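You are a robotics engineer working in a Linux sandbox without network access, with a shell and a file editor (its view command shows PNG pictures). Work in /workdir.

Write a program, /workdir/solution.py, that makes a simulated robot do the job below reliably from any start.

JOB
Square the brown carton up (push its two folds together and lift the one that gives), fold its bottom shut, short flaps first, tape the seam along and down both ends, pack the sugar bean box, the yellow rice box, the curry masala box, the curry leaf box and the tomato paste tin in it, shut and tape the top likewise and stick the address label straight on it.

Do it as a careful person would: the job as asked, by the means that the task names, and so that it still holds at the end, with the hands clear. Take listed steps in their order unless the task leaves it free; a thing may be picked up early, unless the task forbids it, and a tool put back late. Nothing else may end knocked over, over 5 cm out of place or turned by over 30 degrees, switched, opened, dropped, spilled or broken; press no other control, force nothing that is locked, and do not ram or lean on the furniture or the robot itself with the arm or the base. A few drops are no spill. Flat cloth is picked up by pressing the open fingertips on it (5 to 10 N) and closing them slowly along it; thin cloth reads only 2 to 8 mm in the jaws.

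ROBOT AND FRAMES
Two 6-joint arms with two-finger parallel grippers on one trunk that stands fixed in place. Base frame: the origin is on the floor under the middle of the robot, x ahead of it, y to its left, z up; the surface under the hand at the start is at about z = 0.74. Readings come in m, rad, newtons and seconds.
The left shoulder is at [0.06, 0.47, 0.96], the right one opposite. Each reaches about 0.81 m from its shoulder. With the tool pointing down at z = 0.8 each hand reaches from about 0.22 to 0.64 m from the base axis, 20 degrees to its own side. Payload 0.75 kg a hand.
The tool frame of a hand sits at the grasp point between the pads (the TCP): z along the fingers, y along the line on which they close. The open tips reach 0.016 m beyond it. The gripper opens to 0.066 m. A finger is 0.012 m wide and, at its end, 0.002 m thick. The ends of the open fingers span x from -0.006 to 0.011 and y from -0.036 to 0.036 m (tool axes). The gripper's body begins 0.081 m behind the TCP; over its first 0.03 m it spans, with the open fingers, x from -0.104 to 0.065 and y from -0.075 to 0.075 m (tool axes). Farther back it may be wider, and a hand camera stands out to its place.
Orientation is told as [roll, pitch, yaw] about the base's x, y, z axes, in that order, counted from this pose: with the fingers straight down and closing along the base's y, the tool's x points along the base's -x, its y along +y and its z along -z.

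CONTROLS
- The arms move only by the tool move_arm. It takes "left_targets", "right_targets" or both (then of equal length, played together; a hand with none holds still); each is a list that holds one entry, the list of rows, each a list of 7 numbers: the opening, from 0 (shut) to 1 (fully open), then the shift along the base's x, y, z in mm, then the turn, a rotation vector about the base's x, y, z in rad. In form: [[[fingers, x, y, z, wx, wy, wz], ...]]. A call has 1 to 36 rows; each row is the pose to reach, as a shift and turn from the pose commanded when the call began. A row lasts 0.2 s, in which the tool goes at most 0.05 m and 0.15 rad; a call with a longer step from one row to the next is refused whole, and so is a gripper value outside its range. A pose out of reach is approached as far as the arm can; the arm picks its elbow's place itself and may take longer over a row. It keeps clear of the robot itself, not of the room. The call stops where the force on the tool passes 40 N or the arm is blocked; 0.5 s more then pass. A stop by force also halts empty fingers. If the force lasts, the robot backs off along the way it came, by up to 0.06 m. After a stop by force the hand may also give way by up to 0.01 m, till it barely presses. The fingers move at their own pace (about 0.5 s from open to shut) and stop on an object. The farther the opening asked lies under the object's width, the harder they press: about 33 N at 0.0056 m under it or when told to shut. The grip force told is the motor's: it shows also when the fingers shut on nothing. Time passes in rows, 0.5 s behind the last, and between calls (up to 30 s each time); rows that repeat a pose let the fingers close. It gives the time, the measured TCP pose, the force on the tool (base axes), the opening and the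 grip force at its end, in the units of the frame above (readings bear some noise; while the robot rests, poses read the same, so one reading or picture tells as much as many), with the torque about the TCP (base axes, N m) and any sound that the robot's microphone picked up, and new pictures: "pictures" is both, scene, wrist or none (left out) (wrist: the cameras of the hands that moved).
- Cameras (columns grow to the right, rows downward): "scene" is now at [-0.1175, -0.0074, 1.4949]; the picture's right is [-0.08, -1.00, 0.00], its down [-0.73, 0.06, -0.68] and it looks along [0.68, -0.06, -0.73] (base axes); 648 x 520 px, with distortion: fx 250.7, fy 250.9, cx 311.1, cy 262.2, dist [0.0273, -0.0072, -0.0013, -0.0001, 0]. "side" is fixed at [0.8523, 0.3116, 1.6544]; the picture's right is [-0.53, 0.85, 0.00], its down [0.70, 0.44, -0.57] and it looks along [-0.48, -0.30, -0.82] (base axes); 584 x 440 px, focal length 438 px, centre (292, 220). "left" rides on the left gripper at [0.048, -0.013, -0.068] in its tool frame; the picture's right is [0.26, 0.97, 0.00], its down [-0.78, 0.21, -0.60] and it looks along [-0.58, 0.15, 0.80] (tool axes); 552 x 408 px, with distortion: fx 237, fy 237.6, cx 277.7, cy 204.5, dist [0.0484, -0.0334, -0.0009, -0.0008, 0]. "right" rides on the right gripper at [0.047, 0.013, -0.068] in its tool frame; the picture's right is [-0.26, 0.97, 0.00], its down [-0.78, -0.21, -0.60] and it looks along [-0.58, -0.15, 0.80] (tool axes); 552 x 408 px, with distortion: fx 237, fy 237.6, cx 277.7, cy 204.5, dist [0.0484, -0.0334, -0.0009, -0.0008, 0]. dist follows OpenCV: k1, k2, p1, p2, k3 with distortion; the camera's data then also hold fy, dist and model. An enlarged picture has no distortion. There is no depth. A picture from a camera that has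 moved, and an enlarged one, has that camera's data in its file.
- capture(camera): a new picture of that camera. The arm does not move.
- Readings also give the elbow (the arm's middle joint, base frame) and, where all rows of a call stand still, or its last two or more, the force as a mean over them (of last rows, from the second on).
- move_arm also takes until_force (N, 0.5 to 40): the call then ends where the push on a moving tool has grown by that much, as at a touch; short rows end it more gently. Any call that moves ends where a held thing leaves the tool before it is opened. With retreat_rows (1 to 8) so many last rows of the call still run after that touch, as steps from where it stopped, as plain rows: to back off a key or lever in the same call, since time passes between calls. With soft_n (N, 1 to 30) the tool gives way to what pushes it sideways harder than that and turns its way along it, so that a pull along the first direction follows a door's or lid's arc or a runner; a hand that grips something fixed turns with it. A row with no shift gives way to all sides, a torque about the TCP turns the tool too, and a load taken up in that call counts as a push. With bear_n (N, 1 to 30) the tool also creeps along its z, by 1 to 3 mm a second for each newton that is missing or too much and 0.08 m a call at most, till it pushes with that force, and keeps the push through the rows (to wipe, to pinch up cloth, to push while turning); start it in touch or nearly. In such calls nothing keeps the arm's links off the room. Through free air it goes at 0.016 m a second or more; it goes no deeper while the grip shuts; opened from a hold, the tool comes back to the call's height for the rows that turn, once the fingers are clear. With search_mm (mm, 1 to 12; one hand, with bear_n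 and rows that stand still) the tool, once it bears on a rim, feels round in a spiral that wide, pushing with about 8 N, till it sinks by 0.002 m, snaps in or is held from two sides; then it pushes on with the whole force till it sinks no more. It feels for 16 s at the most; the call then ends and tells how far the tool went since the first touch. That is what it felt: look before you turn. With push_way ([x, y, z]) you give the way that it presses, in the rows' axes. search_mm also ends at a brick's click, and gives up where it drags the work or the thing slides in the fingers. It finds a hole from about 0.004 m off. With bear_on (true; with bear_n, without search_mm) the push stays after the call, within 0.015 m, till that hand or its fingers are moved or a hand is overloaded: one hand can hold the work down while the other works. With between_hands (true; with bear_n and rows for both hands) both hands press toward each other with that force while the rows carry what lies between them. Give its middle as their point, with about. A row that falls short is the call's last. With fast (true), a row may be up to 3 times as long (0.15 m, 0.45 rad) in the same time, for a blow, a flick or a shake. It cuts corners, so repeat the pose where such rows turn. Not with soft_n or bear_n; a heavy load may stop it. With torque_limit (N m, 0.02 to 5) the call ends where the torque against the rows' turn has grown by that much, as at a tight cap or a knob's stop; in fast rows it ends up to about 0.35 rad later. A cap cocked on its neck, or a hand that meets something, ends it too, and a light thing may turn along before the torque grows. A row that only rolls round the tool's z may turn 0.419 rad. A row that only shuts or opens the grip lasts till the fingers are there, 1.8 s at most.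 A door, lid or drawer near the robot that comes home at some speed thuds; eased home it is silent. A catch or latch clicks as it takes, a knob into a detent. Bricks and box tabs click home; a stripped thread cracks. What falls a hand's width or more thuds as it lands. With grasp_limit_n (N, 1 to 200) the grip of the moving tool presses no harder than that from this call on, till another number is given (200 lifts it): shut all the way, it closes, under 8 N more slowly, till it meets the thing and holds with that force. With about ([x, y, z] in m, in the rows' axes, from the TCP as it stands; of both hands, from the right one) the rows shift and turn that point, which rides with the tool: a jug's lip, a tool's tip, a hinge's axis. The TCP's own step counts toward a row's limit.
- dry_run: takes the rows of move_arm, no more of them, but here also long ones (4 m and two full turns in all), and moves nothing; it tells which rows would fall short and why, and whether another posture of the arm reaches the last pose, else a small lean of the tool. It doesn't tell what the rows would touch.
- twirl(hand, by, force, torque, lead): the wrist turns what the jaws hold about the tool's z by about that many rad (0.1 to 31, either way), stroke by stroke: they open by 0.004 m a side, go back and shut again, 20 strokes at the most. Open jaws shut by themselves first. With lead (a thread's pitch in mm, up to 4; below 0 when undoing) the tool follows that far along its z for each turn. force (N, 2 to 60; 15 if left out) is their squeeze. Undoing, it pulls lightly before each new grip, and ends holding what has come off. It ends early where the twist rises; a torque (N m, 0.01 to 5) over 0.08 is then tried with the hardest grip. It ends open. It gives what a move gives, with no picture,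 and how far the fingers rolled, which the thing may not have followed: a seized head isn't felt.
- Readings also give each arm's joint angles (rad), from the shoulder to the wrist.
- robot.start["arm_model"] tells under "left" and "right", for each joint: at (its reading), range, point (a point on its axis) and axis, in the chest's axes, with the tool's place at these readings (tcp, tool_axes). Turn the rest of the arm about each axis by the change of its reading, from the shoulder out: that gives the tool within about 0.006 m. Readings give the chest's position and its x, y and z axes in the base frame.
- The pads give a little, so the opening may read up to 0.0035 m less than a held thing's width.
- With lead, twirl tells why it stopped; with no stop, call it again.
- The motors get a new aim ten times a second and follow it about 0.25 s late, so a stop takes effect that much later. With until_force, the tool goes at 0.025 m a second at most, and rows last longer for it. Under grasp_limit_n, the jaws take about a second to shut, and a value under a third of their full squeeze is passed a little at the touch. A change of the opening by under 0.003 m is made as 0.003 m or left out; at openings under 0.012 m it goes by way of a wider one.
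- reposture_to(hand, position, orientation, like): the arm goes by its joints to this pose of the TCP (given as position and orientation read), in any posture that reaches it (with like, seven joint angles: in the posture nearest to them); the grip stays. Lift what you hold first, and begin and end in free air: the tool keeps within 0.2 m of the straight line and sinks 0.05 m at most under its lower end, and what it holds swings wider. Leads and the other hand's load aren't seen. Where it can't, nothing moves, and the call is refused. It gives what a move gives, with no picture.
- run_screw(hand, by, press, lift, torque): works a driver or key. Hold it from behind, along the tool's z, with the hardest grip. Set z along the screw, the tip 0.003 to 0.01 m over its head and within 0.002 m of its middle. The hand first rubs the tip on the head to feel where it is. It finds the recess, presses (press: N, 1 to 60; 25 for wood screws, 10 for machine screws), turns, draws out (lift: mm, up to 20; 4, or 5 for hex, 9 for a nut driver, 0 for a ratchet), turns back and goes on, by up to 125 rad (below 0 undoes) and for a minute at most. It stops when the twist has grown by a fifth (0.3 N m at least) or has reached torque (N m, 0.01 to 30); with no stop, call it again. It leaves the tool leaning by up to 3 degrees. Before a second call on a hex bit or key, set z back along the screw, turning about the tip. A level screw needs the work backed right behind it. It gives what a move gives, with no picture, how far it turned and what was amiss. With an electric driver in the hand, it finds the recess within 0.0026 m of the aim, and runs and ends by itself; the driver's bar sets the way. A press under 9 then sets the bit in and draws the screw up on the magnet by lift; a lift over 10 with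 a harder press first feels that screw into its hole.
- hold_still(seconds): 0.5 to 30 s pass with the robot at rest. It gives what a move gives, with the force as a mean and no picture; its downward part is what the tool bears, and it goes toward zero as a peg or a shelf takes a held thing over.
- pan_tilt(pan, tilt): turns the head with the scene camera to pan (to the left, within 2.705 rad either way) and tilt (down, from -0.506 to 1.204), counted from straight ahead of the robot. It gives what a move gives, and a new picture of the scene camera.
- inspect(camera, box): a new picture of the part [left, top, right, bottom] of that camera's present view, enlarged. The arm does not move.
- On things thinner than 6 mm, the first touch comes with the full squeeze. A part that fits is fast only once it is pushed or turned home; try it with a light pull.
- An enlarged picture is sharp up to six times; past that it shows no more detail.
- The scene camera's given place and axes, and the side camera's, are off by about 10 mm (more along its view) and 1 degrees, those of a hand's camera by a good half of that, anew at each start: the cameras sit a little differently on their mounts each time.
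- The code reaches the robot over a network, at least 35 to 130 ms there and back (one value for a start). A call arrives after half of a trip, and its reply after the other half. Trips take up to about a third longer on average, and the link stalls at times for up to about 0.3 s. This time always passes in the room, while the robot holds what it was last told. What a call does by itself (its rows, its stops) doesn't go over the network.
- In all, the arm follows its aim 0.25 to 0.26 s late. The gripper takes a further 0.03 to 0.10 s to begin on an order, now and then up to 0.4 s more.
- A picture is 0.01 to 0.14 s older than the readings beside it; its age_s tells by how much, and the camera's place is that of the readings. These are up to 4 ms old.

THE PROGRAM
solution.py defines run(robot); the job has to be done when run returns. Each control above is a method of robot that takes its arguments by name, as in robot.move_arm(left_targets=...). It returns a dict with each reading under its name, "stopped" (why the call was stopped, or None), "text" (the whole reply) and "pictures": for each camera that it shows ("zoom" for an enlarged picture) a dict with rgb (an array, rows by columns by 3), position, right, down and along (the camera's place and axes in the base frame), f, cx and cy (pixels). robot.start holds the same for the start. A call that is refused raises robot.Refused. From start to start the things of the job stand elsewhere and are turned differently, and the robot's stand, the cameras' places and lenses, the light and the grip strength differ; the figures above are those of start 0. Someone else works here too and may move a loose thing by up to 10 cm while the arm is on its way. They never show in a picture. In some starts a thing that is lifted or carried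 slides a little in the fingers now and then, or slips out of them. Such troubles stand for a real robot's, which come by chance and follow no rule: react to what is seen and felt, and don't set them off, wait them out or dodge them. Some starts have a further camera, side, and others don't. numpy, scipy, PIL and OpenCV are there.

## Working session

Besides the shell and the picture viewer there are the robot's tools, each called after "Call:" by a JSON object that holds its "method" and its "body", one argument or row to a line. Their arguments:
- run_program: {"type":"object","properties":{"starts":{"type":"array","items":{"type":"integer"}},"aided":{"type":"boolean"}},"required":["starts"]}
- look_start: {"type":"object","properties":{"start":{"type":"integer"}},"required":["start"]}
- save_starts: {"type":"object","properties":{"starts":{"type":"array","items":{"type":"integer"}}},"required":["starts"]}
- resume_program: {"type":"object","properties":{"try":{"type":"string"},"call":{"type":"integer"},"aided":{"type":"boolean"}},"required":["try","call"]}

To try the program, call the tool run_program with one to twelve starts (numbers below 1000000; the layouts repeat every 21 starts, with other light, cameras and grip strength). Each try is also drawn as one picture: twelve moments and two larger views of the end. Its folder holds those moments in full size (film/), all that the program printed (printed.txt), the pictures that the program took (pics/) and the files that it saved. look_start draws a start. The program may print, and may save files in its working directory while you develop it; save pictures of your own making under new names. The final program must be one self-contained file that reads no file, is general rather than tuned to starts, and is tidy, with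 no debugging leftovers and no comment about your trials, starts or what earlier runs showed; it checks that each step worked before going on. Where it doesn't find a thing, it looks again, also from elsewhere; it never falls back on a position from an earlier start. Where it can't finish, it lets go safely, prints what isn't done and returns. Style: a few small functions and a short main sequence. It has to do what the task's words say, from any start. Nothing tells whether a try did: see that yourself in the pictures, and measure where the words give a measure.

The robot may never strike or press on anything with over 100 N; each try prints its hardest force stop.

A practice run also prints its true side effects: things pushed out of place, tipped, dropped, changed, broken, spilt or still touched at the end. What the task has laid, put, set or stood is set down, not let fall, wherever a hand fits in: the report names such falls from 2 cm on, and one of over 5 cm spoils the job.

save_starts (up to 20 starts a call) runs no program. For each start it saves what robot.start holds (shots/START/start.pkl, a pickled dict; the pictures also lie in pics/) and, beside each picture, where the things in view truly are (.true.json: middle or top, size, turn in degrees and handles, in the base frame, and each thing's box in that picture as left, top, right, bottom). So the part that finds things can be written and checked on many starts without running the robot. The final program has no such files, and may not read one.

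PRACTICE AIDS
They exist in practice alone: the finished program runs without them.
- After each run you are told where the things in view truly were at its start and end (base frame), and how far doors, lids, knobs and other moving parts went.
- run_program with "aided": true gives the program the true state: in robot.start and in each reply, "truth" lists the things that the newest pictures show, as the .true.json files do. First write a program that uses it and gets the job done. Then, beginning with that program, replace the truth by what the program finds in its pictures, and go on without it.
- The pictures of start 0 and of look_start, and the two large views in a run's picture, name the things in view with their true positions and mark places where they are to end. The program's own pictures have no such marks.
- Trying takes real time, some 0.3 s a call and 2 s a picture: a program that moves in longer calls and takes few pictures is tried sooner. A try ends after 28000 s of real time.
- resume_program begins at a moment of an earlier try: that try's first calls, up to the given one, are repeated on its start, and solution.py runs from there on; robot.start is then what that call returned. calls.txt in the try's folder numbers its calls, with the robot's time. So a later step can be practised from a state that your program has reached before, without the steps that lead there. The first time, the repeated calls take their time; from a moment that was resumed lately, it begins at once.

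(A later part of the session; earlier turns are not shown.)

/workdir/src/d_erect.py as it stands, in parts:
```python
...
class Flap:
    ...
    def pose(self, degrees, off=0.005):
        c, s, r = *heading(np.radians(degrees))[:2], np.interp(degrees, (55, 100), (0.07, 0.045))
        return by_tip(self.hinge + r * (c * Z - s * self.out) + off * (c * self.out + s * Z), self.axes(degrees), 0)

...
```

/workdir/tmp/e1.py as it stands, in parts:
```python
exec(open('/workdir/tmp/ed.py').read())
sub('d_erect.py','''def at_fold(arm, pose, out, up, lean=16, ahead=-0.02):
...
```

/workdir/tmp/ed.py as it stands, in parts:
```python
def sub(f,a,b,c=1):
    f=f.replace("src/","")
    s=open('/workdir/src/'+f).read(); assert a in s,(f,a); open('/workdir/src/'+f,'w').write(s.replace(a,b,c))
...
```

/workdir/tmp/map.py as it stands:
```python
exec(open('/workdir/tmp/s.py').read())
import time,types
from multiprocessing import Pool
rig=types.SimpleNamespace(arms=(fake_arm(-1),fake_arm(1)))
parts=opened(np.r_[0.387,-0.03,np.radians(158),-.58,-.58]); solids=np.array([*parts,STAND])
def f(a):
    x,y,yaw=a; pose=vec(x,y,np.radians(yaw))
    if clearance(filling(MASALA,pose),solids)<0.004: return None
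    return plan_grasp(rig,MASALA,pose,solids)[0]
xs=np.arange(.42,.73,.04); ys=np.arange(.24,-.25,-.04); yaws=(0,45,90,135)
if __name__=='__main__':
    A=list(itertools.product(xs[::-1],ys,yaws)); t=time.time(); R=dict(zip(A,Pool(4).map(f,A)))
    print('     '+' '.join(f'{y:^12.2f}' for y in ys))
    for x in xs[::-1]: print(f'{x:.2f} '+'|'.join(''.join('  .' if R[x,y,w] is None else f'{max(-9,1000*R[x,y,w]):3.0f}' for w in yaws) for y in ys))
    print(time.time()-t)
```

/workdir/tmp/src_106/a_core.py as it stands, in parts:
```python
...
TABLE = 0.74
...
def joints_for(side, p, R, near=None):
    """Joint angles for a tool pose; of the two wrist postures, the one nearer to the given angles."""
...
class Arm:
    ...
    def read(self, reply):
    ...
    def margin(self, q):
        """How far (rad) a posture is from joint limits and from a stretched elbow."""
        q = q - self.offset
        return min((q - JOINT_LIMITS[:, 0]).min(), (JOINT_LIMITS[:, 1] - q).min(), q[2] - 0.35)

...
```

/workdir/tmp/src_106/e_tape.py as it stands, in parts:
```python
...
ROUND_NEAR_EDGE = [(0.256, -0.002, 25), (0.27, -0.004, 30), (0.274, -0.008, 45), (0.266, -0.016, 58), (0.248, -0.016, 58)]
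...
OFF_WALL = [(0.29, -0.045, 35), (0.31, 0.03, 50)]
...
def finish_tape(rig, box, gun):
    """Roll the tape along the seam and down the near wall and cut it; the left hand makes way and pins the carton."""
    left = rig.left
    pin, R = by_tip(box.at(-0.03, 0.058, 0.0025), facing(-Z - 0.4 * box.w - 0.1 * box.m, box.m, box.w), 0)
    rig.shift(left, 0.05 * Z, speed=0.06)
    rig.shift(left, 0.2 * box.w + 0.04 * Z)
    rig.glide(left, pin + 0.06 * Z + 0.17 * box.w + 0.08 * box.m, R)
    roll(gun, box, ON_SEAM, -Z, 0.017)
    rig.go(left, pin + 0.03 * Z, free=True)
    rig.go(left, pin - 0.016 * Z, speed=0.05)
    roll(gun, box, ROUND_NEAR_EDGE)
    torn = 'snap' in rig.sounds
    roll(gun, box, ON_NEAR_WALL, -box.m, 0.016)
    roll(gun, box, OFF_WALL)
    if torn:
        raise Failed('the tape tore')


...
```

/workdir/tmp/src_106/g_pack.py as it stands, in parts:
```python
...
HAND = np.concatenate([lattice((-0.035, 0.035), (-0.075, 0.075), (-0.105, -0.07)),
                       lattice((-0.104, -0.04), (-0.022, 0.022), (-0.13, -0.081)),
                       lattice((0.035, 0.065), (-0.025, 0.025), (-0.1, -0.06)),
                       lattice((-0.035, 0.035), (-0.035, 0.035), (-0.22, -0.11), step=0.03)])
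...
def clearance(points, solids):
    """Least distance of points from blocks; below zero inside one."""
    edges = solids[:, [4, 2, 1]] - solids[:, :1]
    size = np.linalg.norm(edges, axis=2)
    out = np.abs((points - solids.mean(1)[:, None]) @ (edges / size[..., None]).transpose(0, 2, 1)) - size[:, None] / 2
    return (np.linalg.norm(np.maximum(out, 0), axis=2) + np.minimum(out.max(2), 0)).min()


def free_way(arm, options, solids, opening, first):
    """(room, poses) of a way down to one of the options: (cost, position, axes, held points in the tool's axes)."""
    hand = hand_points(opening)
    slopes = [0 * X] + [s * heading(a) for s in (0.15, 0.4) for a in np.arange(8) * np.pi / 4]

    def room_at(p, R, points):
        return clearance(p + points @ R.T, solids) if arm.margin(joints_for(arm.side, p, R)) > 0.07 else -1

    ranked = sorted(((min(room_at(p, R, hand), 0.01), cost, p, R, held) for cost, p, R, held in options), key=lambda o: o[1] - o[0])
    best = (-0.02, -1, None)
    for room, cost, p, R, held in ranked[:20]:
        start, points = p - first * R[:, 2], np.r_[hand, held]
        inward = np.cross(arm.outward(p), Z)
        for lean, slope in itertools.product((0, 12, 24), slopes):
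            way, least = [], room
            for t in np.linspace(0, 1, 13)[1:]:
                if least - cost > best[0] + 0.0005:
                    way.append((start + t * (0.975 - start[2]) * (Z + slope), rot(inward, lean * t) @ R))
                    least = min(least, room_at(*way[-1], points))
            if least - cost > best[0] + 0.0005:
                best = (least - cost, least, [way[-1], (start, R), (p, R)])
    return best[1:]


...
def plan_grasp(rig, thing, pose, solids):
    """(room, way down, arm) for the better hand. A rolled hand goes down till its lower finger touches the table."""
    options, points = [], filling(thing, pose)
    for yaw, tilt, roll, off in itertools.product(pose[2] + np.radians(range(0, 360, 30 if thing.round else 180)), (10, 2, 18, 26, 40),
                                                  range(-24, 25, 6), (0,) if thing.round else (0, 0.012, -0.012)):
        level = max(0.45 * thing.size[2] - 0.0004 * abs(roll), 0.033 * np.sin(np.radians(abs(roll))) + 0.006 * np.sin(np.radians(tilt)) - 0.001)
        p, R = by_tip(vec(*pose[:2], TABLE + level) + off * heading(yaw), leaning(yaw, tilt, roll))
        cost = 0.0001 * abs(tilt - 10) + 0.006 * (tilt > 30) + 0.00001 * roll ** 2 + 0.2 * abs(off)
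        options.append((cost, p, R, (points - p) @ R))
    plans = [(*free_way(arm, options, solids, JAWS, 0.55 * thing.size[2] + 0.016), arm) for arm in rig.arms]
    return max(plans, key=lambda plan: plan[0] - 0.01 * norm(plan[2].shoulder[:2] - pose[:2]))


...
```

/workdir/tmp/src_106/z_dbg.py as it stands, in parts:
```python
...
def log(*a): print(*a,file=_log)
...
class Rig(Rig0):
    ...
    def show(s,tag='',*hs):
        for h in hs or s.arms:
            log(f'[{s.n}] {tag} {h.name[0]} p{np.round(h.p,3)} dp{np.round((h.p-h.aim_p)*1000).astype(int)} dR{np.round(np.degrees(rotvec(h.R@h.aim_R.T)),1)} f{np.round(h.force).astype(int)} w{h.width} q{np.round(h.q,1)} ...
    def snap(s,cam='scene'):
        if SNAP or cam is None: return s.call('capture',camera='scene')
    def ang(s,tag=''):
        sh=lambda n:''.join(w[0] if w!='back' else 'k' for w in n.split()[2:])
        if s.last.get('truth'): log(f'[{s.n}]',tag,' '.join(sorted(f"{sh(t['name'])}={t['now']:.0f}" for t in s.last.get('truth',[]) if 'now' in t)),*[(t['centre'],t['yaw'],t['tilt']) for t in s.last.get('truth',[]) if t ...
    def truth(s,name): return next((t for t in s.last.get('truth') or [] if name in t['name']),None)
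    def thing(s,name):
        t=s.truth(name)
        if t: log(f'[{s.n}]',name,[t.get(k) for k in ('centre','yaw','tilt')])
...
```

```bash
cd /workdir && cat > tmp/e2.py <<'EOF'
exec(open('/workdir/tmp/ed.py').read())
sub('g_pack.py','''        return clearance(p + points @ R.T, solids) if arm.margin(joints_for(arm.side, p, R)) > 0.07 else -1
''','''        room = clearance(p + points @ R.T, solids) if arm.margin(joints_for(arm.side, p, R)) > 0.07 else -1
        return room if room > 0.001 else room - 0.02
''')
sub('g_pack.py','best = (-0.02, -1, None)','best = (-0.04, -1, None)')
sub('g_pack.py','''    for yaw, tilt, roll, off in itertools.product(pose[2] + np.radians(range(0, 360, 30 if thing.round else 180)), (10, 2, 18, 26, 40),
                                                  range(-24, 25, 6), (0,) if thing.round else (0, 0.012, -0.012)):
''','''    yaws, offs = (range(0, 360, 30), [0]) if thing.round else ((0, 180), (0, 0.012, -0.012, 0.022, -0.022))
    for yaw, tilt, roll, off in itertools.product(pose[2] + np.radians(yaws), (10, 2, 18, 26, 40, 50, 60), range(-24, 25, 6), offs):
''')
sub('g_pack.py','''        options.append((cost, p, R, (points - p) @ R))
    plans =''','''        if (p + HAND @ R.T)[:, 2].min() > TABLE + 0.012:
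            options.append((cost, p, R, (points - p) @ R))
    plans =''')
EOF
python3 tmp/e2.py && sed -i 's/^xs=.*/xs=np.arange(.5,.73,.04); ys=np.arange(.16,-.13,-.04); yaws=(0,45,90,135)/; s/Pool(4)/Pool(2)/; s/print(time.time()-t)/r=plan_grasp(rig,MASALA,vec(.58,.041,1.625),solids); print(time.time()-t,r[0],r[1][2][0],r[1][2][1][:,2])/' tmp/map.py && python3 tmp/map.py && python3 tmp/room1.py | cut -c1-200; sed -n '/checkpoint.*short bottom/,/checkpoint.*taping the bottom/p' runs/107_start120/log.txt | cut -c1-170 | grep -v "^\[.*slack" | head -75
```

```text
         0.16         0.12         0.08         0.04        -0.00        -0.04        -0.08        -0.12    
0.70  10 -9 -9 10| 10 -9 -9 10| -9 -9 -9 -9| -9 -9 -9 -9| -9 -9 -9 -9| -9 -9 -9 -9| -9 -9 -9 -9| 10 10 -9 -9
0.66  10 10 10 10| 10 -9 10 10| 10 -9 -9 10| -9 -9 -9 10| -9 -9 -9 -9| -9 10 -9 -9| 10 10 -9 -9| 10 10 10 -9
0.62  10 10 10 10| 10 10 10 10| 10 -9 10 10| -9 -9 10 10| -9 -9 -9 -9| -9  7 10 -9|  9 10 10 -9| 10 10 10 10
0.58  10 10 10 10| 10 10 10 10| 10 10  9 10| -9 -9  4  8| -9 -9 -9 -9| -9 -9 -9 -9|  8 10 10 10| 10 10 10 10
0.54  10 10 10 10| 10 10 10 10|  8  8 10 10|  .  .  .  5|  .  .  .  .|  .  .  .  .|  .  .  .  .|  .  2 10  .
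0.50  10 10 10 10| 10 10 10 10|  1 10 10 10|  .  .  .  .|  .  .  .  .|  .  .  .  .|  .  .  .  .|  .  .  .  .
19.300472021102905 0.009876076488649271 [0.578 0.072 0.768] [ 0.042 -0.765 -0.643]
0 [ 0.364 -0.113 -1.411] [0. 0. 0.] ['aside', 'aside', 'rice[0.28 0.33]:10', 'leaf[0.45 0.2 ]:10', 'paste[ 0.25 -0.4 ]:10'] 1.6 2.2
1 [ 0.426  0.04  -1.571] [0. 0. 0.] ['aside', 'rice[0.43 0.46]:10', 'masala[0.52 0.3 ]:10', 'leaf[0.6 0.2]:10', 'paste[ 0.32 -0.24]:10'] 1.5 3.9
2 [ 0.375 -0.095 -1.411] [0. 0. 0.] ['bean[0.29 0.22]:10', 'rice[0.46 0.32]:10', 'masala[0.5  0.19]:10', 'leaf[0.29 0.38]:10', 'paste[ 0.29 -0.35]:10'] 1.8 4.8
3 [ 0.316 -0.025 -1.481] [ 0.02 -0.02  0.  ] ['bean[0.28 0.25]:10', 'rice[0.28 0.37]:10', 'masala[0.4  0.41]:10', 'leaf[0.45 0.26]:10', 'paste[ 0.26 -0.3 ]:10'] 1.7 3.8
4 [ 0.368 -0.105 -1.224] [ 0.04   0.1   -0.262] ['bean[0.27 0.28]:10', 'rice[0.38 0.42]:10', 'masala[0.59 0.07]:7', 'leaf[0.43 0.28]:10', 'paste[ 0.27 -0.34]:10'] 1.6 3.9
5 [ 0.464  0.001 -1.42 ] [-0.04  -0.04  -0.175] ['bean[0.43 0.27]:10', 'rice[0.27 0.24]:10', 'masala[0.32 0.42]:10', 'leaf[0.44 0.43]:10', 'paste[ 0.24 -0.34]:10'] 1.9 4.8
6 [ 0.378 -0.138 -1.471] [ 0.     0.    -0.087] ['bean[0.46 0.33]:10', 'rice[0.3  0.21]:10', 'masala[0.44 0.18]:10', 'leaf[0.28 0.3 ]:10', 'paste[ 0.26 -0.39]:10'] 2.0 4.4
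7 [ 0.346 -0.058 -1.752] [0.02  0.02  0.175] ['bean[0.28 0.28]:10', 'rice[0.4  0.44]:10', 'masala[0.58 0.08]:10', 'leaf[0.47 0.27]:10', 'paste[ 0.27 -0.31]:10'] 1.5 3.4
8 [ 0.404 -0.013 -1.389] [ 0.     0.    -0.087] ['bean[0.27 0.27]:10', 'rice[0.32 0.43]:10', 'masala[0.47 0.28]:10', 'leaf[0.5  0.39]:10', 'paste[ 0.27 -0.28]:10'] 1.6 4.2
9 [ 0.49  -0.067 -1.681] [-0.04   0.06  -0.087] ['aside', 'rice[0.31 0.38]:10', 'masala[0.44 0.35]:10', 'leaf[0.58 0.32]:10', 'paste[ 0.31 -0.28]:10'] 1.7 3.0
10 [ 0.323 -0.049 -1.731] [0.04  0.    0.175] ['bean[0.26 0.24]:10', 'rice[0.41 0.36]:10', 'masala[0.55 0.12]:10', 'leaf[0.42 0.26]:10', 'paste[ 0.27 -0.37]:10'] 1.6 3.9
11 [ 0.376 -0.01  -1.571] [0. 0. 0.] ['bean[0.26 0.3 ]:10', 'rice[0.34 0.42]:10', 'masala[0.46 0.36]:10', 'leaf[0.56 0.13]:10', 'paste[ 0.27 -0.28]:10'] 1.6 4.1
12 [ 0.406 -0.057 -1.309] [-0.04   0.    -0.087] ['bean[0.33 0.24]:10', 'rice[0.54 0.29]:10', 'masala[0.58 0.14]:10', 'leaf[0.41 0.38]:10', 'paste[ 0.32 -0.33]:10'] 1.8 3.8
13 [ 0.379 -0.129 -1.591] [0. 0. 0.] ['bean[0.49 0.28]:10', 'rice[0.34 0.19]:10', 'masala[0.58 0.12]:10', 'leaf[ 0.6  -0.09]:8', 'paste[ 0.29 -0.44]:10'] 1.9 4.7
14 [ 0.424  0.023 -1.601] [0. 0. 0.] ['bean[0.35 0.32]:10', 'rice[0.36 0.45]:10', 'masala[0.63 0.12]:10', 'leaf[0.46 0.39]:10', 'paste[ 0.26 -0.26]:10'] 1.6 3.7
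15 [ 0.51  -0.124 -1.45 ] [-0.04   0.04  -0.262] ['aside', 'bean[0.37 0.17]:1', 'rice[0.38 0.26]:10', 'leaf[0.51 0.33]:10', 'paste[ 0.35 -0.36]:10'] 1.6 5.0
16 [ 0.425 -0.013 -1.581] [ 0.   -0.04  0.  ] ['aside', 'bean[0.37 0.28]:10', 'rice[0.28 0.45]:10', 'masala[0.66 0.18]:9', 'leaf[0.51 0.32]:10'] 2.1 2.7
17 [ 0.342 -0.011 -1.591] [0.    0.02  0.087] ['bean[0.3  0.34]:10', 'rice[0.27 0.48]:10', 'masala[0.38 0.48]:10', 'leaf[0.43 0.36]:10', 'paste[ 0.23 -0.25]:10'] 1.7 4.2
18 [ 0.456 -0.016 -1.369] [-0.04   0.    -0.175] ['bean[0.27 0.26]:10', 'rice[0.43 0.41]:10', 'masala[0.43 0.28]:10', 'leaf[0.32 0.38]:10', 'paste[ 0.25 -0.31]:10'] 1.6 3.9
19 [ 0.426  0.008 -1.641] [0. 0. 0.] ['bean[0.33 0.27]:10', 'rice[0.36 0.43]:10', 'masala[0.66 0.2 ]:7', 'leaf[0.55 0.34]:10', 'paste[ 0.31 -0.32]:10'] 2.0 3.7
checkpoint 200 folding the short bottom flaps 320 cpu 35
see upturned [ 0.3925 -0.0593] [159.7  99.6  -0.5] 1.63 
[207]  l p[ 0.408 -0.021  0.949] dp[-1 -5  8] dR[-1.3 -0.1  0. ] f[ 8 -9  7] w0.0 q[0.8 0.7 1.  0.7 1.2 1.8]
[207]  r p[ 0.378 -0.101  0.948] dp[2 2 7] dR[ 1.  -0.4 -0.5] f[3 5 8] w0.0 q[0.7 0.2 1.9 0.6 0.5 2.2]
[208]  l p[ 0.408 -0.021  0.948] dp[-1 -5 10] dR[-1.4  0.   0.2] f[ 1 -4  8] w0.0 q[0.8 0.7 1.  0.7 1.2 1.8]
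[208]  r p[ 0.378 -0.102  0.947] dp[2 1 7] dR[ 0.9 -0.6 -0.4] f[1 4 8] w0.0 q[0.7 0.2 1.9 0.6 0.5 2.2]
see upturned [ 0.3926 -0.0615] [159.8  96.6  48.9] 1.54 
[218] hold l p[ 0.314 -0.037  0.941] dp[ 1 -5 13] dR[-1.3 -0.7 -0. ] f[ 0 -2 18] w0.0654 q[ 1.2  0.6  1.1 -0.2  1.2 -2.3]
held [-2.3  1.2 -0.5] 0.44
gun lies [ 0.4973 -0.439   0.213 ] 1 home [ 0.4973 -0.439   0.2126]
gun at hand [ 0.4973 -0.439   0.213 ] [ 0.4965 -0.437   0.1956] 0.99
[229] pinch r p[ 0.539 -0.428  0.76 ] dp[ 3  3 -3] dR[ 0.3 -0.2  0.2] f[-4 -1  2] w0.022 q[ 0.   0.6  2.1 -0.4 -0.4 -2.9]
gun [3.2 0.9 1.7] [-0.1 -0.9  0. ] 0.39
gun [3.2 0.4 0.7] [-0.   1.  -0.1] 0.59
  239 (-0.016, -0.04, 3.0) [1. 2. 3.] [-11.  12.  -0.]  [-0.4 -0.1 -0.2]
  240 (0.016, -0.04, 3.0, 0.004) [-19.   0.   5.] [-13.   9.   0.] r [-0.2 -2.6  0. ]
  241 (0.016, -0.04, 3.0, 0.004) [-17.   0.   5.] [-13.   9.   0.]  [-0.3 -2.6  0. ]
  243 (0.016, -0.012, 3.0, 0.004) [-15.  -3.  -3.] [  3.  -9. -10.] r [ 0.5 -2.2  0.4]
  245 (0.017, 0.0, 4.0) [2. 1. 7.] [-1.  1. -8.]  [-0.6 -0.4 -0.1]
  246 (0.008, 0.02, 8.0) [2. 1. 5.] [-1.  1. -6.]  [-0.6 -0.  -0.2]
  247 (0.019, -0.011, 10.0, -0.006, 3.3) [-3. -1. 16.] [-7.  8.  5.] r [-1.8 -1.   0. ]
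  248 (0.019, -0.011, 10.0, -0.006, 3.3) [-3. -1. 16.] [-8.  9.  6.]  [-2.  -1.  -0.1]
  249 (0.08, -0.011, 10.0, -0.006, 3.3) [-4. -0. 16.] [-5.  8.  6.] rr [-2.2 -1.5  0.2]
  254 (0.08, -0.011, 10.0, -0.006, 3.3) [ 1. -4. 18.] [  5.  -8. -10.]  [-1.8 -0.8 -0. ]
  255 (0.16, -0.011, 15.0, -0.006, 3.3) [-3. -1. 15.] [-3.  9.  4.] rr [-2.1 -0.8  0.2]
  256 (0.24, -0.011, 25.0, -0.006, 2.5) [-13.  -3.  13.] [-1. -5.  4.] rr [-0.5 -2.5  1.2]
  261 (0.256, -0.002, 25.0) [3. 2. 3.] [2. 9. 0.] r [-0.6  0.5  0.2]
  263 (0.27, -0.004, 30.0) [ 1.  0. -2.] [-3. -7. -8.]  [-0.1  0.1 -0.2]
  264 (0.274, -0.008, 45.0) [1. 1. 0.] [-4. -6. -7.]  [-0.2  0.1 -0.2]
  265 (0.266, -0.016, 58.0) [ 0. -2. -2.] [-2. -2. -3.]  [ 0.1 -0.2 -0.3]
  267 (0.248, -0.016, 58.0) [2. 1. 2.] [ 5.  8. -3.]  [-0.7  0.6 -0.1]
  268 (0.226, -0.018, 58.0) [3. 0. 2.] [ 4.  7. -5.]  [-0.6  0.7 -0.1]
  269 (0.226, -0.018, 58.0) [-6.  1.  1.] [ 5.  8. -4.]  [-0.6  0.8 -0.1]
  271 (0.226, -0.035, 58.0) [-8.  1. -3.] [ 1.  1. -2.]  [-0.2  0.6  0. ]
  272 (0.226, -0.058, 57.0) [-8.  2. -2.] [ 1.  1. -1.]  [-0.3  0.3  0.3]
  274 (0.228, -0.058, 50.0) [-9. -0. -1.] [ 1.  1. -8.]  [-0.3  0.6 -0.1]
  275 (0.231, -0.058, 44.0) [-8.  4.  5.] [ 0.  1. -8.]  [-1.   0.5  0.1]
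  276 (0.234, -0.058, 38.0) [-8.  4.  4.] [ 0. -0. -7.]  [-0.8  0.6  0. ]
  277 (0.238, -0.058, 32.0) [-8.  5.  5.] [ 0.  1. -8.]  [-1.1  0.3 -0.1]
[279]  text: ['heard: snap']
  279 (0.29, -0.045, 35.0) [ 2.  1. -1.] [-3. -7. -6.]  [-0.3  0.4 -0.3]
  280 (0.31, 0.03, 50.0) [ 3. -0. -1.] [-5. -8. -7.]  [-0.4  0.4 -0.3]
[291] down r p[ 0.531 -0.432  0.76 ] dp[ 0 -2  0] dR[ 0.2  0.1 -0.4] f[ 6  0 -9] w0.0217 q[ 0.   0.6  2.2 -0.3 -0.5 -3. ]
see upturned [ 0.4297 -0.0755] [161.   88.1  90.3] 1.73 
shut 2.03
tape 1 [0.04, -0.01, 0.01, 0.0, -0.01, -0.01, -0.0]
tape -1 [0.33, 0.29, 0.28, 0.26, 0.01, 0.01, -0.0]
[300] TROUBLE the tape does not run down both ends tape_shut:1719 check_tape:1686
[300]  l p[0.331 0.42  1.049] dp[ 1  0 -1] dR[-0.   0.2  0.1] f[ 2 -1  0] w0.066 q[ 0.2 -0.3  1.9  0.   1.5  0.2]
[300]  r p[ 0.334 -0.419  1.05 ] dp[4 1 0] dR[ 0.2 -0.1 -0.2] f[5 2 2] w0.0527 q[ 0.2 -0.3  1.9  0.   1.5  0.2]
see upturned [ 0.4298 -0.0757] [161.1  88.2  90.1] 1.74 
squeeze 0.0 [0.001, 0.0005] [-7.9  3.8  2.7] [-3.1 -1.5  2.1]
squeeze 0.0 [0.0018, 0.0004] [-7.2  7.8  2.9] [-5.7 -5.7  4.6]
squeeze 0.006 [0.0121, 0.003] [-6.3 15.3  4.4] [ -7.7 -11.8   3.6]
squeeze 0.008 [0.0158, 0.0033] [-2.2 15.7  3.1] [-10.  -15.4   5.9]
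squeeze 0.008 [0.0158, 0.0036] [10.8  5.1 -5.2] [ 2.6 -8.4 -5.6]
squeeze 0.0073 [0.0144, 0.0035] [11.   7.5 -3.3] [  1.6 -10.5  -6. ]
squeeze 0.0073 [0.0153, 0.0023] [ 3.9 15.5  1.2] [ -7.  -17.2   6.7]
squeeze 0.0075 [-0.0011, -0.0012] [-1.1 -0.8 -2.3] [ 1.9  1.5 -3.9]
see upturned [ 0.3878 -0.0522] [160.   84.3  89.4] 1.58 
[328]  l p[ 0.404 -0.009  0.942] dp[ 1 -1  1] dR[-0.1  0.1 -0.2] f[ 3 -2  2] w0.0 q[0.8 0.7 1.1 0.7 1.2 1.8]
[328]  r p[ 0.373 -0.093  0.943] dp[1 3 3] dR[ 0.4 -0.3 -0.1] f[1 3 9] w0.0 q[0.8 0.2 1.9 0.6 0.5 2.2]
[329]  l p[ 0.405 -0.009  0.942] dp[ 1 -1  1] dR[-0.1  0.1 -0.1] f[ 1 -1  1] w0.0 q[0.8 0.7 1.1 0.7 1.2 1.8]
[329]  r p[ 0.373 -0.093  0.943] dp[1 3 2] dR[ 0.5 -0.3 -0.2] f[ 2  2 11] w0.0 q[0.8 0.2 1.9 0.6 0.5 2.2]
see upturned [ 0.3877 -0.0521] [159.9  85.6  89.4] 1.56 
[338] hold l p[ 0.308 -0.025  0.941] dp[ 0 -2 13] dR[-1.1 -0.7 -0.1] f[-2 -3 20] w0.066 q[ 1.2  0.6  1.2 -0.2  1.2 -2.2]
held [-0.9 -3.   0.2] 0.51
gun lies [ 0.4903 -0.4381  0.1931] 1 home [ 0.4973 -0.439   0.2126]
gun at hand [ 0.4903 -0.4381  0.1931] [ 0.4902 -0.4372  0.1853] 0.97
[349] pinch r p[ 0.531 -0.431  0.759] dp[ 1 -1 -4] dR[ 0.1  0.2 -0.1] f[-4 -1  5] w0.0217 q[ 0.   0.6  2.1 -0.3 -0.4 -3. ]
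gun [4.2 0.9 2.3] [-0.1 -0.6  0. ] 0.42
gun [ 0.4 -0.3 -2.8] [-0.   0.8 -0.1] 0.64
  359 (-0.016, -0.04, 3.0) [-1.  2.  2.] [-10.  11.  -0.]  [-0.2 -0.2  0.1]
  360 (0.016, -0.04, 3.0, 0.004) [-20.  -2.   2.] [-13.   9.  -1.] r [-0.  -2.7  0.3]
  362 (0.016, -0.012, 3.0, 0.004) [-19.  -4.  -4.] [  3.  -9. -10.] r [ 0.7 -2.3  0.3]
```

```bash
cd /workdir && cat tmp/near.py; python3 tmp/near.py 107 | cut -c1-220; grep -n "^26[0-3]\|^25[7-9]" runs/107_start120/calls.txt | cut -c1-300; ls runs/107_start120/tape*
```

```text
import glob,re,sys
for f in sorted(sum([glob.glob(f'/workdir/runs/{p}_start*/log.txt') for p in sys.argv[1:]],[])):
    L=open(f).read().split('\n')
    for i,l in enumerate(L):
        if '(0.24, -0.011, 25' in l:
            out=[]
            for k in L[i:i+24]:
                m=re.match(r'\s+\d+ \((.*?)\) \[(.*?)\] \[(.*?)\] (r*)',k)
                if m:
                    p=[float(x) for x in m[1].split(',')]; d=[int(float(x)) for x in m[2].split()]
                    show=p[0] in(.24,.248,.226) and p[1]>-.05
                    if show or snap: out.append(('SNAP@%d:'%p[2] if snap else '')+f"{p[0]*1000+d[0]:.0f},{p[1]*1000+d[2]:.0f}{m[4]}")
                    snap=False
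                    if p[0]>=.31: break
                elif 'snap' in k: snap=True
                elif 'TROUBLE' in k: out.append(k[:50]); break
            print(f[14:26].replace('_start',':').strip('/l'),' | '.join(out))
        snap=False
107:112 230,5rr | 255,-19 | 241,-22r | 240,-23 | 239,-44r | SNAP@50:314,28
107:112 231,4rrr | 252,-16 | 239,-21r | 239,-22 | 239,-43r | SNAP@57:239,-65r | SNAP@50:237,-61
107:113 227,4rr | 253,-25 | 238,-29r | 238,-31r | 237,-44 | SNAP@50:312,28
107:113 232,4rrr | 251,-19 | 240,-23r | 238,-23 | 237,-41r | SNAP@57:237,-63r | SNAP@50:312,29
107:114 230,9rr | 254,-17 | 244,-23r | 243,-37r | SNAP@44:242,-58
107:114 231,10rr | 251,-27 | 241,-32r | 241,-36 | SNAP@57:241,-60r | SNAP@50:309,33
107:115 229,5rr | 252,-19 | 239,-24r | 238,-25 | 237,-41r | SNAP@50:311,29
107:116 225,6rr | 253,-21 | 239,-26r | 237,-28 | 236,-44r | SNAP@50:309,29
107:116 233,7rr | 251,-20 | 243,-24r | 243,-39r | SNAP@57:242,-63r | SNAP@44:242,-60
107:117 227,5rr | 254,-18 | 242,-23r | 240,-44r | SNAP@50:312,27
107:117 230,6rr | 250,-17 | 240,-21r | 239,-22 | 238,-40r | SNAP@57:237,-62r | SNAP@50:310,28
107:118 225,5rr | 254,-15 | 241,-20r | 239,-38r | SNAP@44:239,-56
107:118 228,4rr | 252,-17 | 240,-21r | 239,-22 | 239,-41r | SNAP@57:238,-65r | SNAP@44:239,-57
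107:119 229,6rr | 257,-16 | 242,-21r | 241,-40r | SNAP@50:241,-58
107:119 230,4rr | 251,-16 | 240,-21r | 238,-21 | 237,-42r | SNAP@57:237,-64r | SNAP@50:236,-60
107:120 227,2rr | 250,-14 | 229,-16 | 220,-17 | 218,-38 | SNAP@35:292,-46
107:120 225,3rr | 257,-19 | 242,-23r | 241,-44r | SNAP@50:311,27
107:120 230,4rrr | 254,-16 | 242,-21r | 240,-44r | SNAP@57:239,-65r | SNAP@50:239,-61
107:123 229,6rr | 254,-20 | 241,-25r | 240,-25 | 239,-41r | SNAP@44:239,-61
107:123 231,6rr | 249,-24 | 242,-29r | 241,-41r | SNAP@57:241,-64r | SNAP@50:314,28
107:126 225,6rr | 254,-18 | 237,-23r | 232,-23 | 228,-38r | SNAP@44:229,-57
107:126 229,6rrr | 253,-17 | 242,-21r | 241,-37r | SNAP@57:240,-61r | SNAP@44:240,-55
107:130 224,6rr | 255,-17 | 239,-20r | 237,-20 | 237,-38r | SNAP@50:312,32
107:130 229,5rr | 254,-17 | 243,-23r | SNAP@58:243,-40rr | SNAP@50:309,31
257:257 418.2 s move_arm
258:258 419.0 s move_arm
259:259 420.6 s move_arm
260:260 421.3 s move_arm
261:261 422.7 s move_arm
262:262 423.4 s move_arm
263:263 425.0 s move_arm
runs/107_start120/tape296.png
runs/107_start120/tape412.png
runs/107_start120/tape686.png
runs/107_start120/tape731.png
```

```bash
cd /workdir && cat > tmp/e3.py <<'EOF'
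exec(open('/workdir/tmp/ed.py').read())
sub('e_tape.py','''    roll(gun, box, ROUND_NEAR_EDGE)
''','''    rig.show('pin', left); rig.snap(); rig.ang()  #D
    roll(gun, box, ROUND_NEAR_EDGE)
''')
sub('e_tape.py','''    roll(gun, box, OFF_WALL)
''','''    rig.show('pinned', left); rig.snap(); rig.ang()  #D
    roll(gun, box, OFF_WALL)
''')
EOF
python3 tmp/e3.py && ./b.sh 107_start120/ck200 5 1 && tail -2 solution.py && sed -n '/^def go/,/^def dbg/p' src/z_dbg.py | head -20
```

```text
SNAP=1
def run(robot): go(robot,'107_start120/ck200',5)
def go(robot,ck=None,until=99):
    if isinstance(ck,dict): ck=min(ck,key=lambda k:abs(ck[k]-robot.start['t']))
    job,done=load(robot,ck) if ck else (Job(robot),-1); JOB[0]=job
    for k,(name,step,tries) in enumerate(STEPS):
        if done<k<=until:
            try: job.rig.retry(lambda:step(job),tries=tries)
            except Failed as e:
                log('FAILED',name,e); print('FAILED',name,e); return job
            save(job,k)
    log('DONE'); return job
def dbg_still(job,shape):
```

Call:
{"method": "resume_program", "body": {
  "try": "107_start120",
  "call": 200,
  "aided": true
}}

```text
start 120: the program ran to its end; ended at 683 s after 226 calls; force stops 0; side effects: none; picture: runs/108_start120/film.png
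truly, at the start (base frame, m): sugar bean box middle [0.371, 0.172, 0.761], turned 0.0 degrees; brown carton inside top [0.455, -0.044, 0.828], turned -83.0 degrees; yellow rice box middle [0.377, 0.255, 0.761], turned 5.0 degrees; curry masala box middle [0.526, 0.137, 0.755], turned 1.0 degrees; curry leaf box middle [0.51, 0.327, 0.754], turned 44.0 degrees; tomato paste tin middle [0.352, -0.362, 0.759], turned -66.0 degrees; address label middle [0.7, 0.152, 0.815], turned -80.0 degrees; brown carton left bottom flap middle [0.406, -0.015, 0.749], turned to 0.0 degrees (shut 90.0, open 0.0); brown carton front bottom flap middle [0.406, -0.05, 0.742], turned to 0.0 degrees (shut 90.0, open 0.0); brown carton back bottom flap middle [0.427, -0.219, 0.752], turned to 0.0 degrees (shut 90.0, open 0.0); brown carton left wall middle [0.495, -0.004, 0.749], turned to 2.0 degrees (shut 90.0, open 0.0); brown carton right bottom flap middle [0.435, -0.253, 0.745], turned to -0.0 degrees (shut 90.0, open 0.0); brown carton back wall middle [0.52, -0.208, 0.752], turned to 178.0 degrees (shut 90.0, open 0.0); brown carton left top flap middle [0.585, 0.007, 0.749], turned to 0.0 degrees (shut 90.0, open 0.0)
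truly, at the end (base frame, m): brown carton middle [0.365, -0.137, 0.876], turned -19.0 degrees; sugar bean box middle [0.371, 0.172, 0.761], turned 0.0 degrees; brown carton inside top [0.394, -0.055, 0.921], turned -19.0 degrees; yellow rice box middle [0.377, 0.255, 0.761], turned 5.0 degrees; curry masala box middle [0.527, 0.216, 0.755], turned 0.0 degrees; curry leaf box middle [0.51, 0.327, 0.754], turned 44.0 degrees; tomato paste tin middle [0.352, -0.362, 0.759], turned -66.0 degrees; address label middle [0.7, 0.152, 0.815], turned -80.0 degrees; brown carton front bottom flap middle [0.38, -0.096, 0.927], turned to 90.1 degrees (shut 90.0, open 0.0); brown carton right bottom flap middle [0.472, -0.08, 0.922], turned to 91.5 degrees (shut 90.0, open 0.0); brown carton front top flap middle [0.366, -0.136, 0.783], turned to 0.8 degrees (shut 90.0, open 0.0); red tape gun middle [0.578, -0.409, 0.769], turned 10.0 degrees; brown carton left bottom flap middle [0.322, -0.031, 0.923], turned to 90.2 degrees (shut 90.0, open 0.0); brown carton right wall middle [0.512, -0.096, 0.876], turned to 87.8 degrees (shut 90.0, open 0.0); brown carton back bottom flap middle [0.415, -0.016, 0.927], turned to 90.3 degrees (shut 90.0, open 0.0); brown carton back wall middle [0.429, 0.025, 0.876], turned to 92.2 degrees (shut 90.0, open 0.0)
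truly, parts that move: brown carton left bottom flap turns from 90 (shut) to 0 (open) degrees: 0 at the start, -1.2 to 147.5 on the way, 90.2 at the end; brown carton front bottom flap turns from 90 (shut) to 0 (open) degrees: 0 at the start, -0.6 to 90.3 on the way, 90.1 at the end; brown carton back bottom flap turns from 90 (shut) to 0 (open) degrees: 0 at the start, -1.4 to 90.3 on the way, 90.3 at the end; brown carton left wall turns from 90 (shut) to 0 (open) degrees: 2 at the start, 2 to 135 on the way, 87.8 at the end; brown carton right bottom flap turns from 90 (shut) to 0 (open) degrees: -0 at the start, -1.1 to 151.9 on the way, 91.5 at the end; brown carton back wall turns from 90 (shut) to 0 (open) degrees: 178 at the start, 45 to 178 on the way, 92.2 at the end; brown carton left top flap turns from 90 (shut) to 0 (open) degrees: 0 at the start, 0 to 0 on the way, 0 at the end; brown carton front top flap turns from 90 (shut) to 0 (open) degrees: 0 at the start, -0.8 to 2.1 on the way, 0.8 at the end
```

```bash
cd /workdir && grep -E -A1 "pin |pinned|hold l|TROUBLE|^tape |0\.24, |0\.226, -0.018|0.256|0.248|^see|^held" runs/108_start120/log.txt | grep -v "^--" | cut -c1-190 | head -60
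```

```text
see upturned [ 0.3947 -0.06  ] [159.7 100.9  -0.6] 1.65 
[201]  fbf=-1 ftf=0 kbf=-1 lbf=97 lw=88 rbf=98 rw=88 ([0.362, -0.141, 0.876], -21.0, 90)
see upturned [ 0.394  -0.0623] [159.9  99.7  50.5] 1.52 
[216]  fbf=53 ftf=2 kbf=51 lbf=89 lw=88 rbf=92 rtf=-0 ([0.361, -0.144, 0.876], -21.0, 90)
[220] hold l p[ 0.316 -0.036  0.941] dp[ 2 -2 13] dR[-1.1 -0.8 -0.1] f[-1 -1 15] w0.0654 q[ 1.2  0.6  1.1 -0.2  1.2 -2.3]
held [-4.5  2.5 -0.2] 0.44
[221]  fbf=90 ftf=2 kbf=90 kw=92 lbf=90 ltf=0 lw=88 rbf=92 ([0.361, -0.144, 0.876], -21.0, 90)
  255 (0.24, -0.011, 25.0, -0.006, 2.5) [-15.  -6.  15.] [-0.  0. 10.] rr [-0.9 -2.9  1.9]
[256] slack left 0.026
[258] pin l p[ 0.443 -0.014  0.944] dp[ 0 -2 16] dR[-1.3 -0.8 -0.2] f[ 8 -7  7] w0.066 q[0.8 0.8 0.7 0.3 1.3 2. ]
[259]  fbf=90 kbf=90 ktf=-0 kw=92 lbf=90 rbf=92 rw=88 ([0.36, -0.145, 0.876], -21.0, 90)
  261 (0.256, -0.002, 25.0) [-1. -1.  8.] [1. 6. 0.]  [-0.9 -0.4  0.9]
[261] slack right 0.027
  267 (0.248, -0.016, 58.0) [ 3. -3. -1.] [ 7.  7. -5.]  [-0.3  1.   0.4]
  268 (0.226, -0.018, 58.0) [ 3. -3. -1.] [ 7.  8. -4.]  [0.  0.9 0.5]
  269 (0.226, -0.018, 58.0) [-8. -2. -2.] [ 5.  7. -5.]  [-0.3  0.9  0.6]
[269] slack right 0.025
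[277] pinned l p[ 0.443 -0.014  0.945] dp[ 1 -2 17] dR[-1.5 -1.1 -0.2] f[1 0 1] w0.066 q[0.8 0.8 0.7 0.3 1.3 2. ]
[278]  fbf=90 kbf=90 kw=92 lbf=90 lw=88 rbf=92 rw=88 ([0.418, -0.159, 0.876], -10.0, 90)
see upturned [ 0.4343 -0.0722] [170.   88.9  85.5] 1.77 
[297]  fbf=90 ftf=1 kbf=90 lbf=90 lw=88 rbf=92 rw=88 ([0.418, -0.159, 0.876], -10.0, 90)
tape 1 [0.03, 0.01, -0.01, 0.03, -0.01, -0.01, -0.0]
tape -1 [0.31, 0.29, 0.28, 0.28, 0.0, -0.0, 0.0]
[302] TROUBLE the tape does not run down both ends tape_shut:1721 check_tape:1688
[302]  l p[0.33  0.42  1.049] dp[ 0  0 -1] dR[0.1 0.  0.1] f[ 2 -1  0] w0.066 q[ 0.2 -0.3  1.9 -0.   1.5  0.2]
see upturned [ 0.4345 -0.0723] [170.   93.7  86.2] 1.77 
[304]  fbf=90 ftf=1 kbf=90 lbf=90 lw=88 rbf=92 rw=88 ([0.418, -0.159, 0.876], -10.0, 90)
see upturned [ 0.3918 -0.0546] [159.1  96.5  90.4] 1.58 
[325]  fbf=90 ftf=1 kbf=90 kw=92 lbf=90 rbf=92 rw=88 ([0.357, -0.136, 0.876], -22.0, 90)
see upturned [ 0.3916 -0.0546] [159.1  94.5  90. ] 1.59 
[340]  fbf=90 ftf=1 kbf=90 kw=92 lbf=90 rbf=92 rw=88 ([0.357, -0.136, 0.876], -22.0, 90)
[344] hold l p[ 0.313 -0.026  0.941] dp[ 1 -2 13] dR[-0.9 -1.  -0.3] f[ 0 -4 20] w0.066 q[ 1.2  0.6  1.1 -0.2  1.2 -2.3]
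held [-1.1 -1.   0.1] 0.49
[345]  fbf=90 ftf=2 kbf=90 kw=92 lbf=90 ltf=0 lw=88 rbf=92 ([0.357, -0.137, 0.876], -22.0, 90)
  379 (0.24, -0.011, 25.0, -0.006, 2.5) [-13.  -1.  16.] [-3. -3.  5.] rr [-1.3 -2.2  1.4]
[380] slack left 0.025
[382] pin l p[ 0.441 -0.007  0.944] dp[ 0 -2 16] dR[-1.3 -0.7  0.1] f[ 3 -2  8] w0.066 q[0.8 0.8 0.8 0.3 1.3 2. ]
[383]  fbf=90 kbf=90 ktf=0 kw=92 lbf=90 rbf=92 rw=88 ([0.357, -0.136, 0.876], -22.0, 90)
  385 (0.256, -0.002, 25.0) [-3.  0.  8.] [1. 9. 2.] r [-0.8 -0.3  0.7]
[385] slack right 0.027
  391 (0.248, -0.016, 58.0) [10.  0. -3.] [ 8.  8. -4.]  [-0.6  1.6  0.5]
  392 (0.226, -0.018, 58.0) [16.  1. -6.] [10.  7. -3.] r [-0.9  2.3  0.7]
[392] slack right 0.026
[400] pinned l p[ 0.443 -0.006  0.944] dp[ 2 -1 16] dR[-1.8 -0.8  0.5] f[ 5 -4  8] w0.0654 q[0.8 0.8 0.8 0.3 1.3 2. ]
[401]  fbf=90 kbf=90 ktf=-0 kw=92 lbf=90 rbf=92 rw=88 ([0.366, -0.138, 0.876], -19.0, 90)
see upturned [ 0.396  -0.0535] [161.5  90.5  90.1] 1.59 
[421]  fbf=90 ftf=1 kbf=90 kw=92 lbf=90 rbf=92 rw=88 ([0.365, -0.137, 0.876], -19.0, 90)
tape 1 [0.29, 0.36, 0.35, 0.34, 0.35, 0.35, 0.02]
tape -1 [0.31, 0.29, 0.28, 0.25, 0.0, 0.01, -0.0]
checkpoint 426 shutting and taping the bottom 683 cpu 7
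```

```bash
cd /workdir && sed -n '/^  255 /,/^\[278\]/p;/^  379 /,/^\[401\]/p' runs/108_start120/log.txt | cut -c1-150; sed -n 55,80p runs/108_start120/calls.txt | tr '\n' ';'; ls runs/108_start120/pics | grep png | tr '\n' ' '
```

```text
  255 (0.24, -0.011, 25.0, -0.006, 2.5) [-15.  -6.  15.] [-0.  0. 10.] rr [-0.9 -2.9  1.9]
[256] slack left 0.026
[258] pin l p[ 0.443 -0.014  0.944] dp[ 0 -2 16] dR[-1.3 -0.8 -0.2] f[ 8 -7  7] w0.066 q[0.8 0.8 0.7 0.3 1.3 2. ]
[259]  fbf=90 kbf=90 ktf=-0 kw=92 lbf=90 rbf=92 rw=88 ([0.36, -0.145, 0.876], -21.0, 90)
[259] slack right 0.027
  261 (0.256, -0.002, 25.0) [-1. -1.  8.] [1. 6. 0.]  [-0.9 -0.4  0.9]
[261] slack right 0.027
  263 (0.27, -0.004, 30.0) [ 1. -4. -5.] [-3. -8. -7.]  [ 0.6 -0.   0.3]
  264 (0.274, -0.008, 45.0) [-1. -4. -0.] [-3. -5. -6.]  [ 0.4 -0.2  0. ]
  265 (0.266, -0.016, 58.0) [-3. -5. -3.] [-1. -0. -2.]  [ 0.8 -0.2  0.1]
[265] slack right 0.026
  267 (0.248, -0.016, 58.0) [ 3. -3. -1.] [ 7.  7. -5.]  [-0.3  1.   0.4]
  268 (0.226, -0.018, 58.0) [ 3. -3. -1.] [ 7.  8. -4.]  [0.  0.9 0.5]
  269 (0.226, -0.018, 58.0) [-8. -2. -2.] [ 5.  7. -5.]  [-0.3  0.9  0.6]
[269] slack right 0.025
  271 (0.226, -0.035, 58.0) [-10.  -3.  -5.] [ 2.  2. -0.]  [0.5 0.3 0.7]
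  272 (0.226, -0.058, 57.0) [-11.  -3.  -5.] [ 2.  0. -1.]  [0.4 0.  0.3]
[272] slack right 0.024
  274 (0.228, -0.058, 50.0) [-11.  -3.   2.] [ 3.  6. -6.]  [-0.1  0.3  0.3]
  275 (0.231, -0.058, 44.0) [-11.  -3.   2.] [ 1.  0. -8.]  [-0.3  0.1  0.3]
  276 (0.234, -0.058, 38.0) [-11.  -1.   1.] [-0.  0. -8.]  [-0.3  0.2  0.6]
  277 (0.238, -0.058, 32.0) [-10.  -2.   2.] [ 0.  0. -8.]  [-0.2  0.2  0.5]
[277] pinned l p[ 0.443 -0.014  0.945] dp[ 1 -2 17] dR[-1.5 -1.1 -0.2] f[1 0 1] w0.066 q[0.8 0.8 0.7 0.3 1.3 2. ]
[278]  fbf=90 kbf=90 kw=92 lbf=90 lw=88 rbf=92 rw=88 ([0.418, -0.159, 0.876], -10.0, 90)
  379 (0.24, -0.011, 25.0, -0.006, 2.5) [-13.  -1.  16.] [-3. -3.  5.] rr [-1.3 -2.2  1.4]
[380] slack left 0.025
[382] pin l p[ 0.441 -0.007  0.944] dp[ 0 -2 16] dR[-1.3 -0.7  0.1] f[ 3 -2  8] w0.066 q[0.8 0.8 0.8 0.3 1.3 2. ]
[383]  fbf=90 kbf=90 ktf=0 kw=92 lbf=90 rbf=92 rw=88 ([0.357, -0.136, 0.876], -22.0, 90)
[383] slack right 0.023
  385 (0.256, -0.002, 25.0) [-3.  0.  8.] [1. 9. 2.] r [-0.8 -0.3  0.7]
[385] slack right 0.027
  387 (0.27, -0.004, 30.0) [3. 1. 0.] [-2. -4. -6.]  [-0.2  0.2 -0.1]
  388 (0.274, -0.008, 45.0) [ 1.  0. -2.] [-5. -7. -7.]  [0.  0.3 0. ]
  389 (0.266, -0.016, 58.0) [-1. -4. -4.] [-1. -2. -2.]  [ 0.6 -0.1 -0.2]
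[389] slack right 0.027
  391 (0.248, -0.016, 58.0) [10.  0. -3.] [ 8.  8. -4.]  [-0.6  1.6  0.5]
  392 (0.226, -0.018, 58.0) [16.  1. -6.] [10.  7. -3.] r [-0.9  2.3  0.7]
[392] slack right 0.026
  394 (0.226, -0.035, 58.0) [15.  1. -9.] [ 8.  1. -1.] r [-0.6  2.1  0.7]
  395 (0.226, -0.058, 57.0) [15.  2. -8.] [ 7.  1. -1.]  [-0.8  1.7  0.8]
[395] slack right 0.025
  397 (0.228, -0.058, 50.0) [13.  3. -2.] [ 8.  8. -5.]  [-0.9  1.3  0.4]
  398 (0.231, -0.058, 44.0) [13.  2.  1.] [ 8.  3. -4.]  [-0.9  1.2  0.9]
  399 (0.234, -0.058, 38.0) [15.  2.  2.] [ 6.  1. -5.]  [-1.1  1.6  0.5]
  400 (0.238, -0.058, 32.0) [14.  6.  7.] [ 5.  1. -4.]  [-1.7  1.5  0.8]
[400] pinned l p[ 0.443 -0.006  0.944] dp[ 2 -1 16] dR[-1.8 -0.8  0.5] f[ 5 -4  8] w0.0654 q[0.8 0.8 0.8 0.3 1.3 2. ]
[401]  fbf=90 kbf=90 ktf=-0 kw=92 lbf=90 rbf=92 rw=88 ([0.366, -0.138, 0.876], -19.0, 90)
55 59.6 s inspect;56 64.7 s reposture_to;57 65.6 s reposture_to;58 65.6 s inspect;59 65.8 s inspect;60 71.8 s move_arm;61 71.8 s capture;62 74.6 s reposture_to;63 74.7 s inspect;64 74.8 s inspect;65 74.9 s inspect;66 75.0 s inspect;67 75.1 s inspect;68 75.2 s inspect;69 75.3 s inspect;70 75.4 s inspect;71 75.5 s inspect;72 75.6 s inspect;73 75.7 s inspect;74 75.8 s inspect;75 76.1 s inspect;76 78.2 s inspect;77 79.5 s move_arm;78 84.7 s move_arm;79 87.0 s move_arm;80 87.1 s capture;235_zoom.png 236_zoom.png 244_scene.png 246_scene.png 252_zoom.png 258_zoom.png 259_zoom.png 264_zoom.png 272_zoom.png 276_zoom.png 299_scene.png 319_scene.png 335_scene.png 339_zoom.png 340_zoom.png 341_zoom.png 343_right.png 345_scene.png 346_zoom.png 359_scene.png 361_scene.png 363_scene.png 367_zoom.png 375_scene.png 377_scene.png 382_zoom.png 387_zoom.png 388_zoom.png 394_zoom.png 401_zoom.png 405_zoom.png 427_scene.png 445_scene.png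 461_scene.png 465_zoom.png 466_zoom.png 467_zoom.png 469_right.png 
```

```bash
cd /workdir && grep -n -A6 "^def dbg_roll" src/z_dbg.py | cut -c1-330; ./b.sh 107_start120/ck200 5 2 && sed -i 's/^def run(robot): go/_f=finish_tape\ndef finish_tape(rig,box,gun):\n    _f(rig,box,gun); raise SystemExit\ndef run(robot): go/' solution.py && tail -5 solution.py
```

```text
73:def dbg_roll(gun,box,pt):
74-    B=np.array([box.m,box.w,Z]); r=gun.arm; rig=gun.rig; rips='r'*' '.join(re.findall('heard.*',rig.last['text'])).count('rip'); more=[np.degrees(B@rotvec(r.R@r.aim_R.T)).round(1)]
75-    if SNAP>1:
76-        rig.snap(); t=rig.truth('gun'); A=r.R@gun.axes
77-        if t: more+=[t['tilt'],round(float(np.degrees(np.arccos(A[2,2]))),1),(B@(vec(*t['centre'])-r.p-r.R@gun.origin)*1000).round(),t['yaw']]
78-    log(' ',rig.n,tuple(round(float(a),3) for a in pt),(B@(r.p+r.R@(gun.origin+gun.axes@ROLLER)-box.at(pt[0]-.122,0,pt[1]+.0025))*1000).round(),(B@r.force).round(),rips,*more)
79-def dbg_tape(job,shape):
SNAP=2
_f=finish_tape
def finish_tape(rig,box,gun):
    _f(rig,box,gun); raise SystemExit
def run(robot): go(robot,'107_start120/ck200',5)
```

```bash
cd /workdir && python3 - <<'EOF'
s=open('/workdir/src/z_dbg.py').read()
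a=s.index("        rig.snap(); t=rig.truth('gun'); A=r.R@gun.axes"); b=s.index("    log(' ',rig.n,tuple(round(float(a),3) for a in pt)")
s=s[:a]+"        rig.snap(); l=rig.left; more+=[*[(t['centre'],t['yaw'],t['tilt']) for t in rig.last.get('truth',[]) if t['name']=='brown carton'],'L',((l.p-l.aim_p)*1000).round(1),l.force]\n"+s[b:]
open('/workdir/src/z_dbg.py','w').write(s)
EOF
./b.sh 107_start120/ck200 5 2 && sed -i 's/^def run(robot): go/_f=finish_tape\ndef finish_tape(rig,box,gun):\n    _f(rig,box,gun); raise SystemExit\ndef run(robot): go/' solution.py && python3 -m py_compile solution.py && grep -c "l=rig.left; more" solution.py
```

```text
1
```

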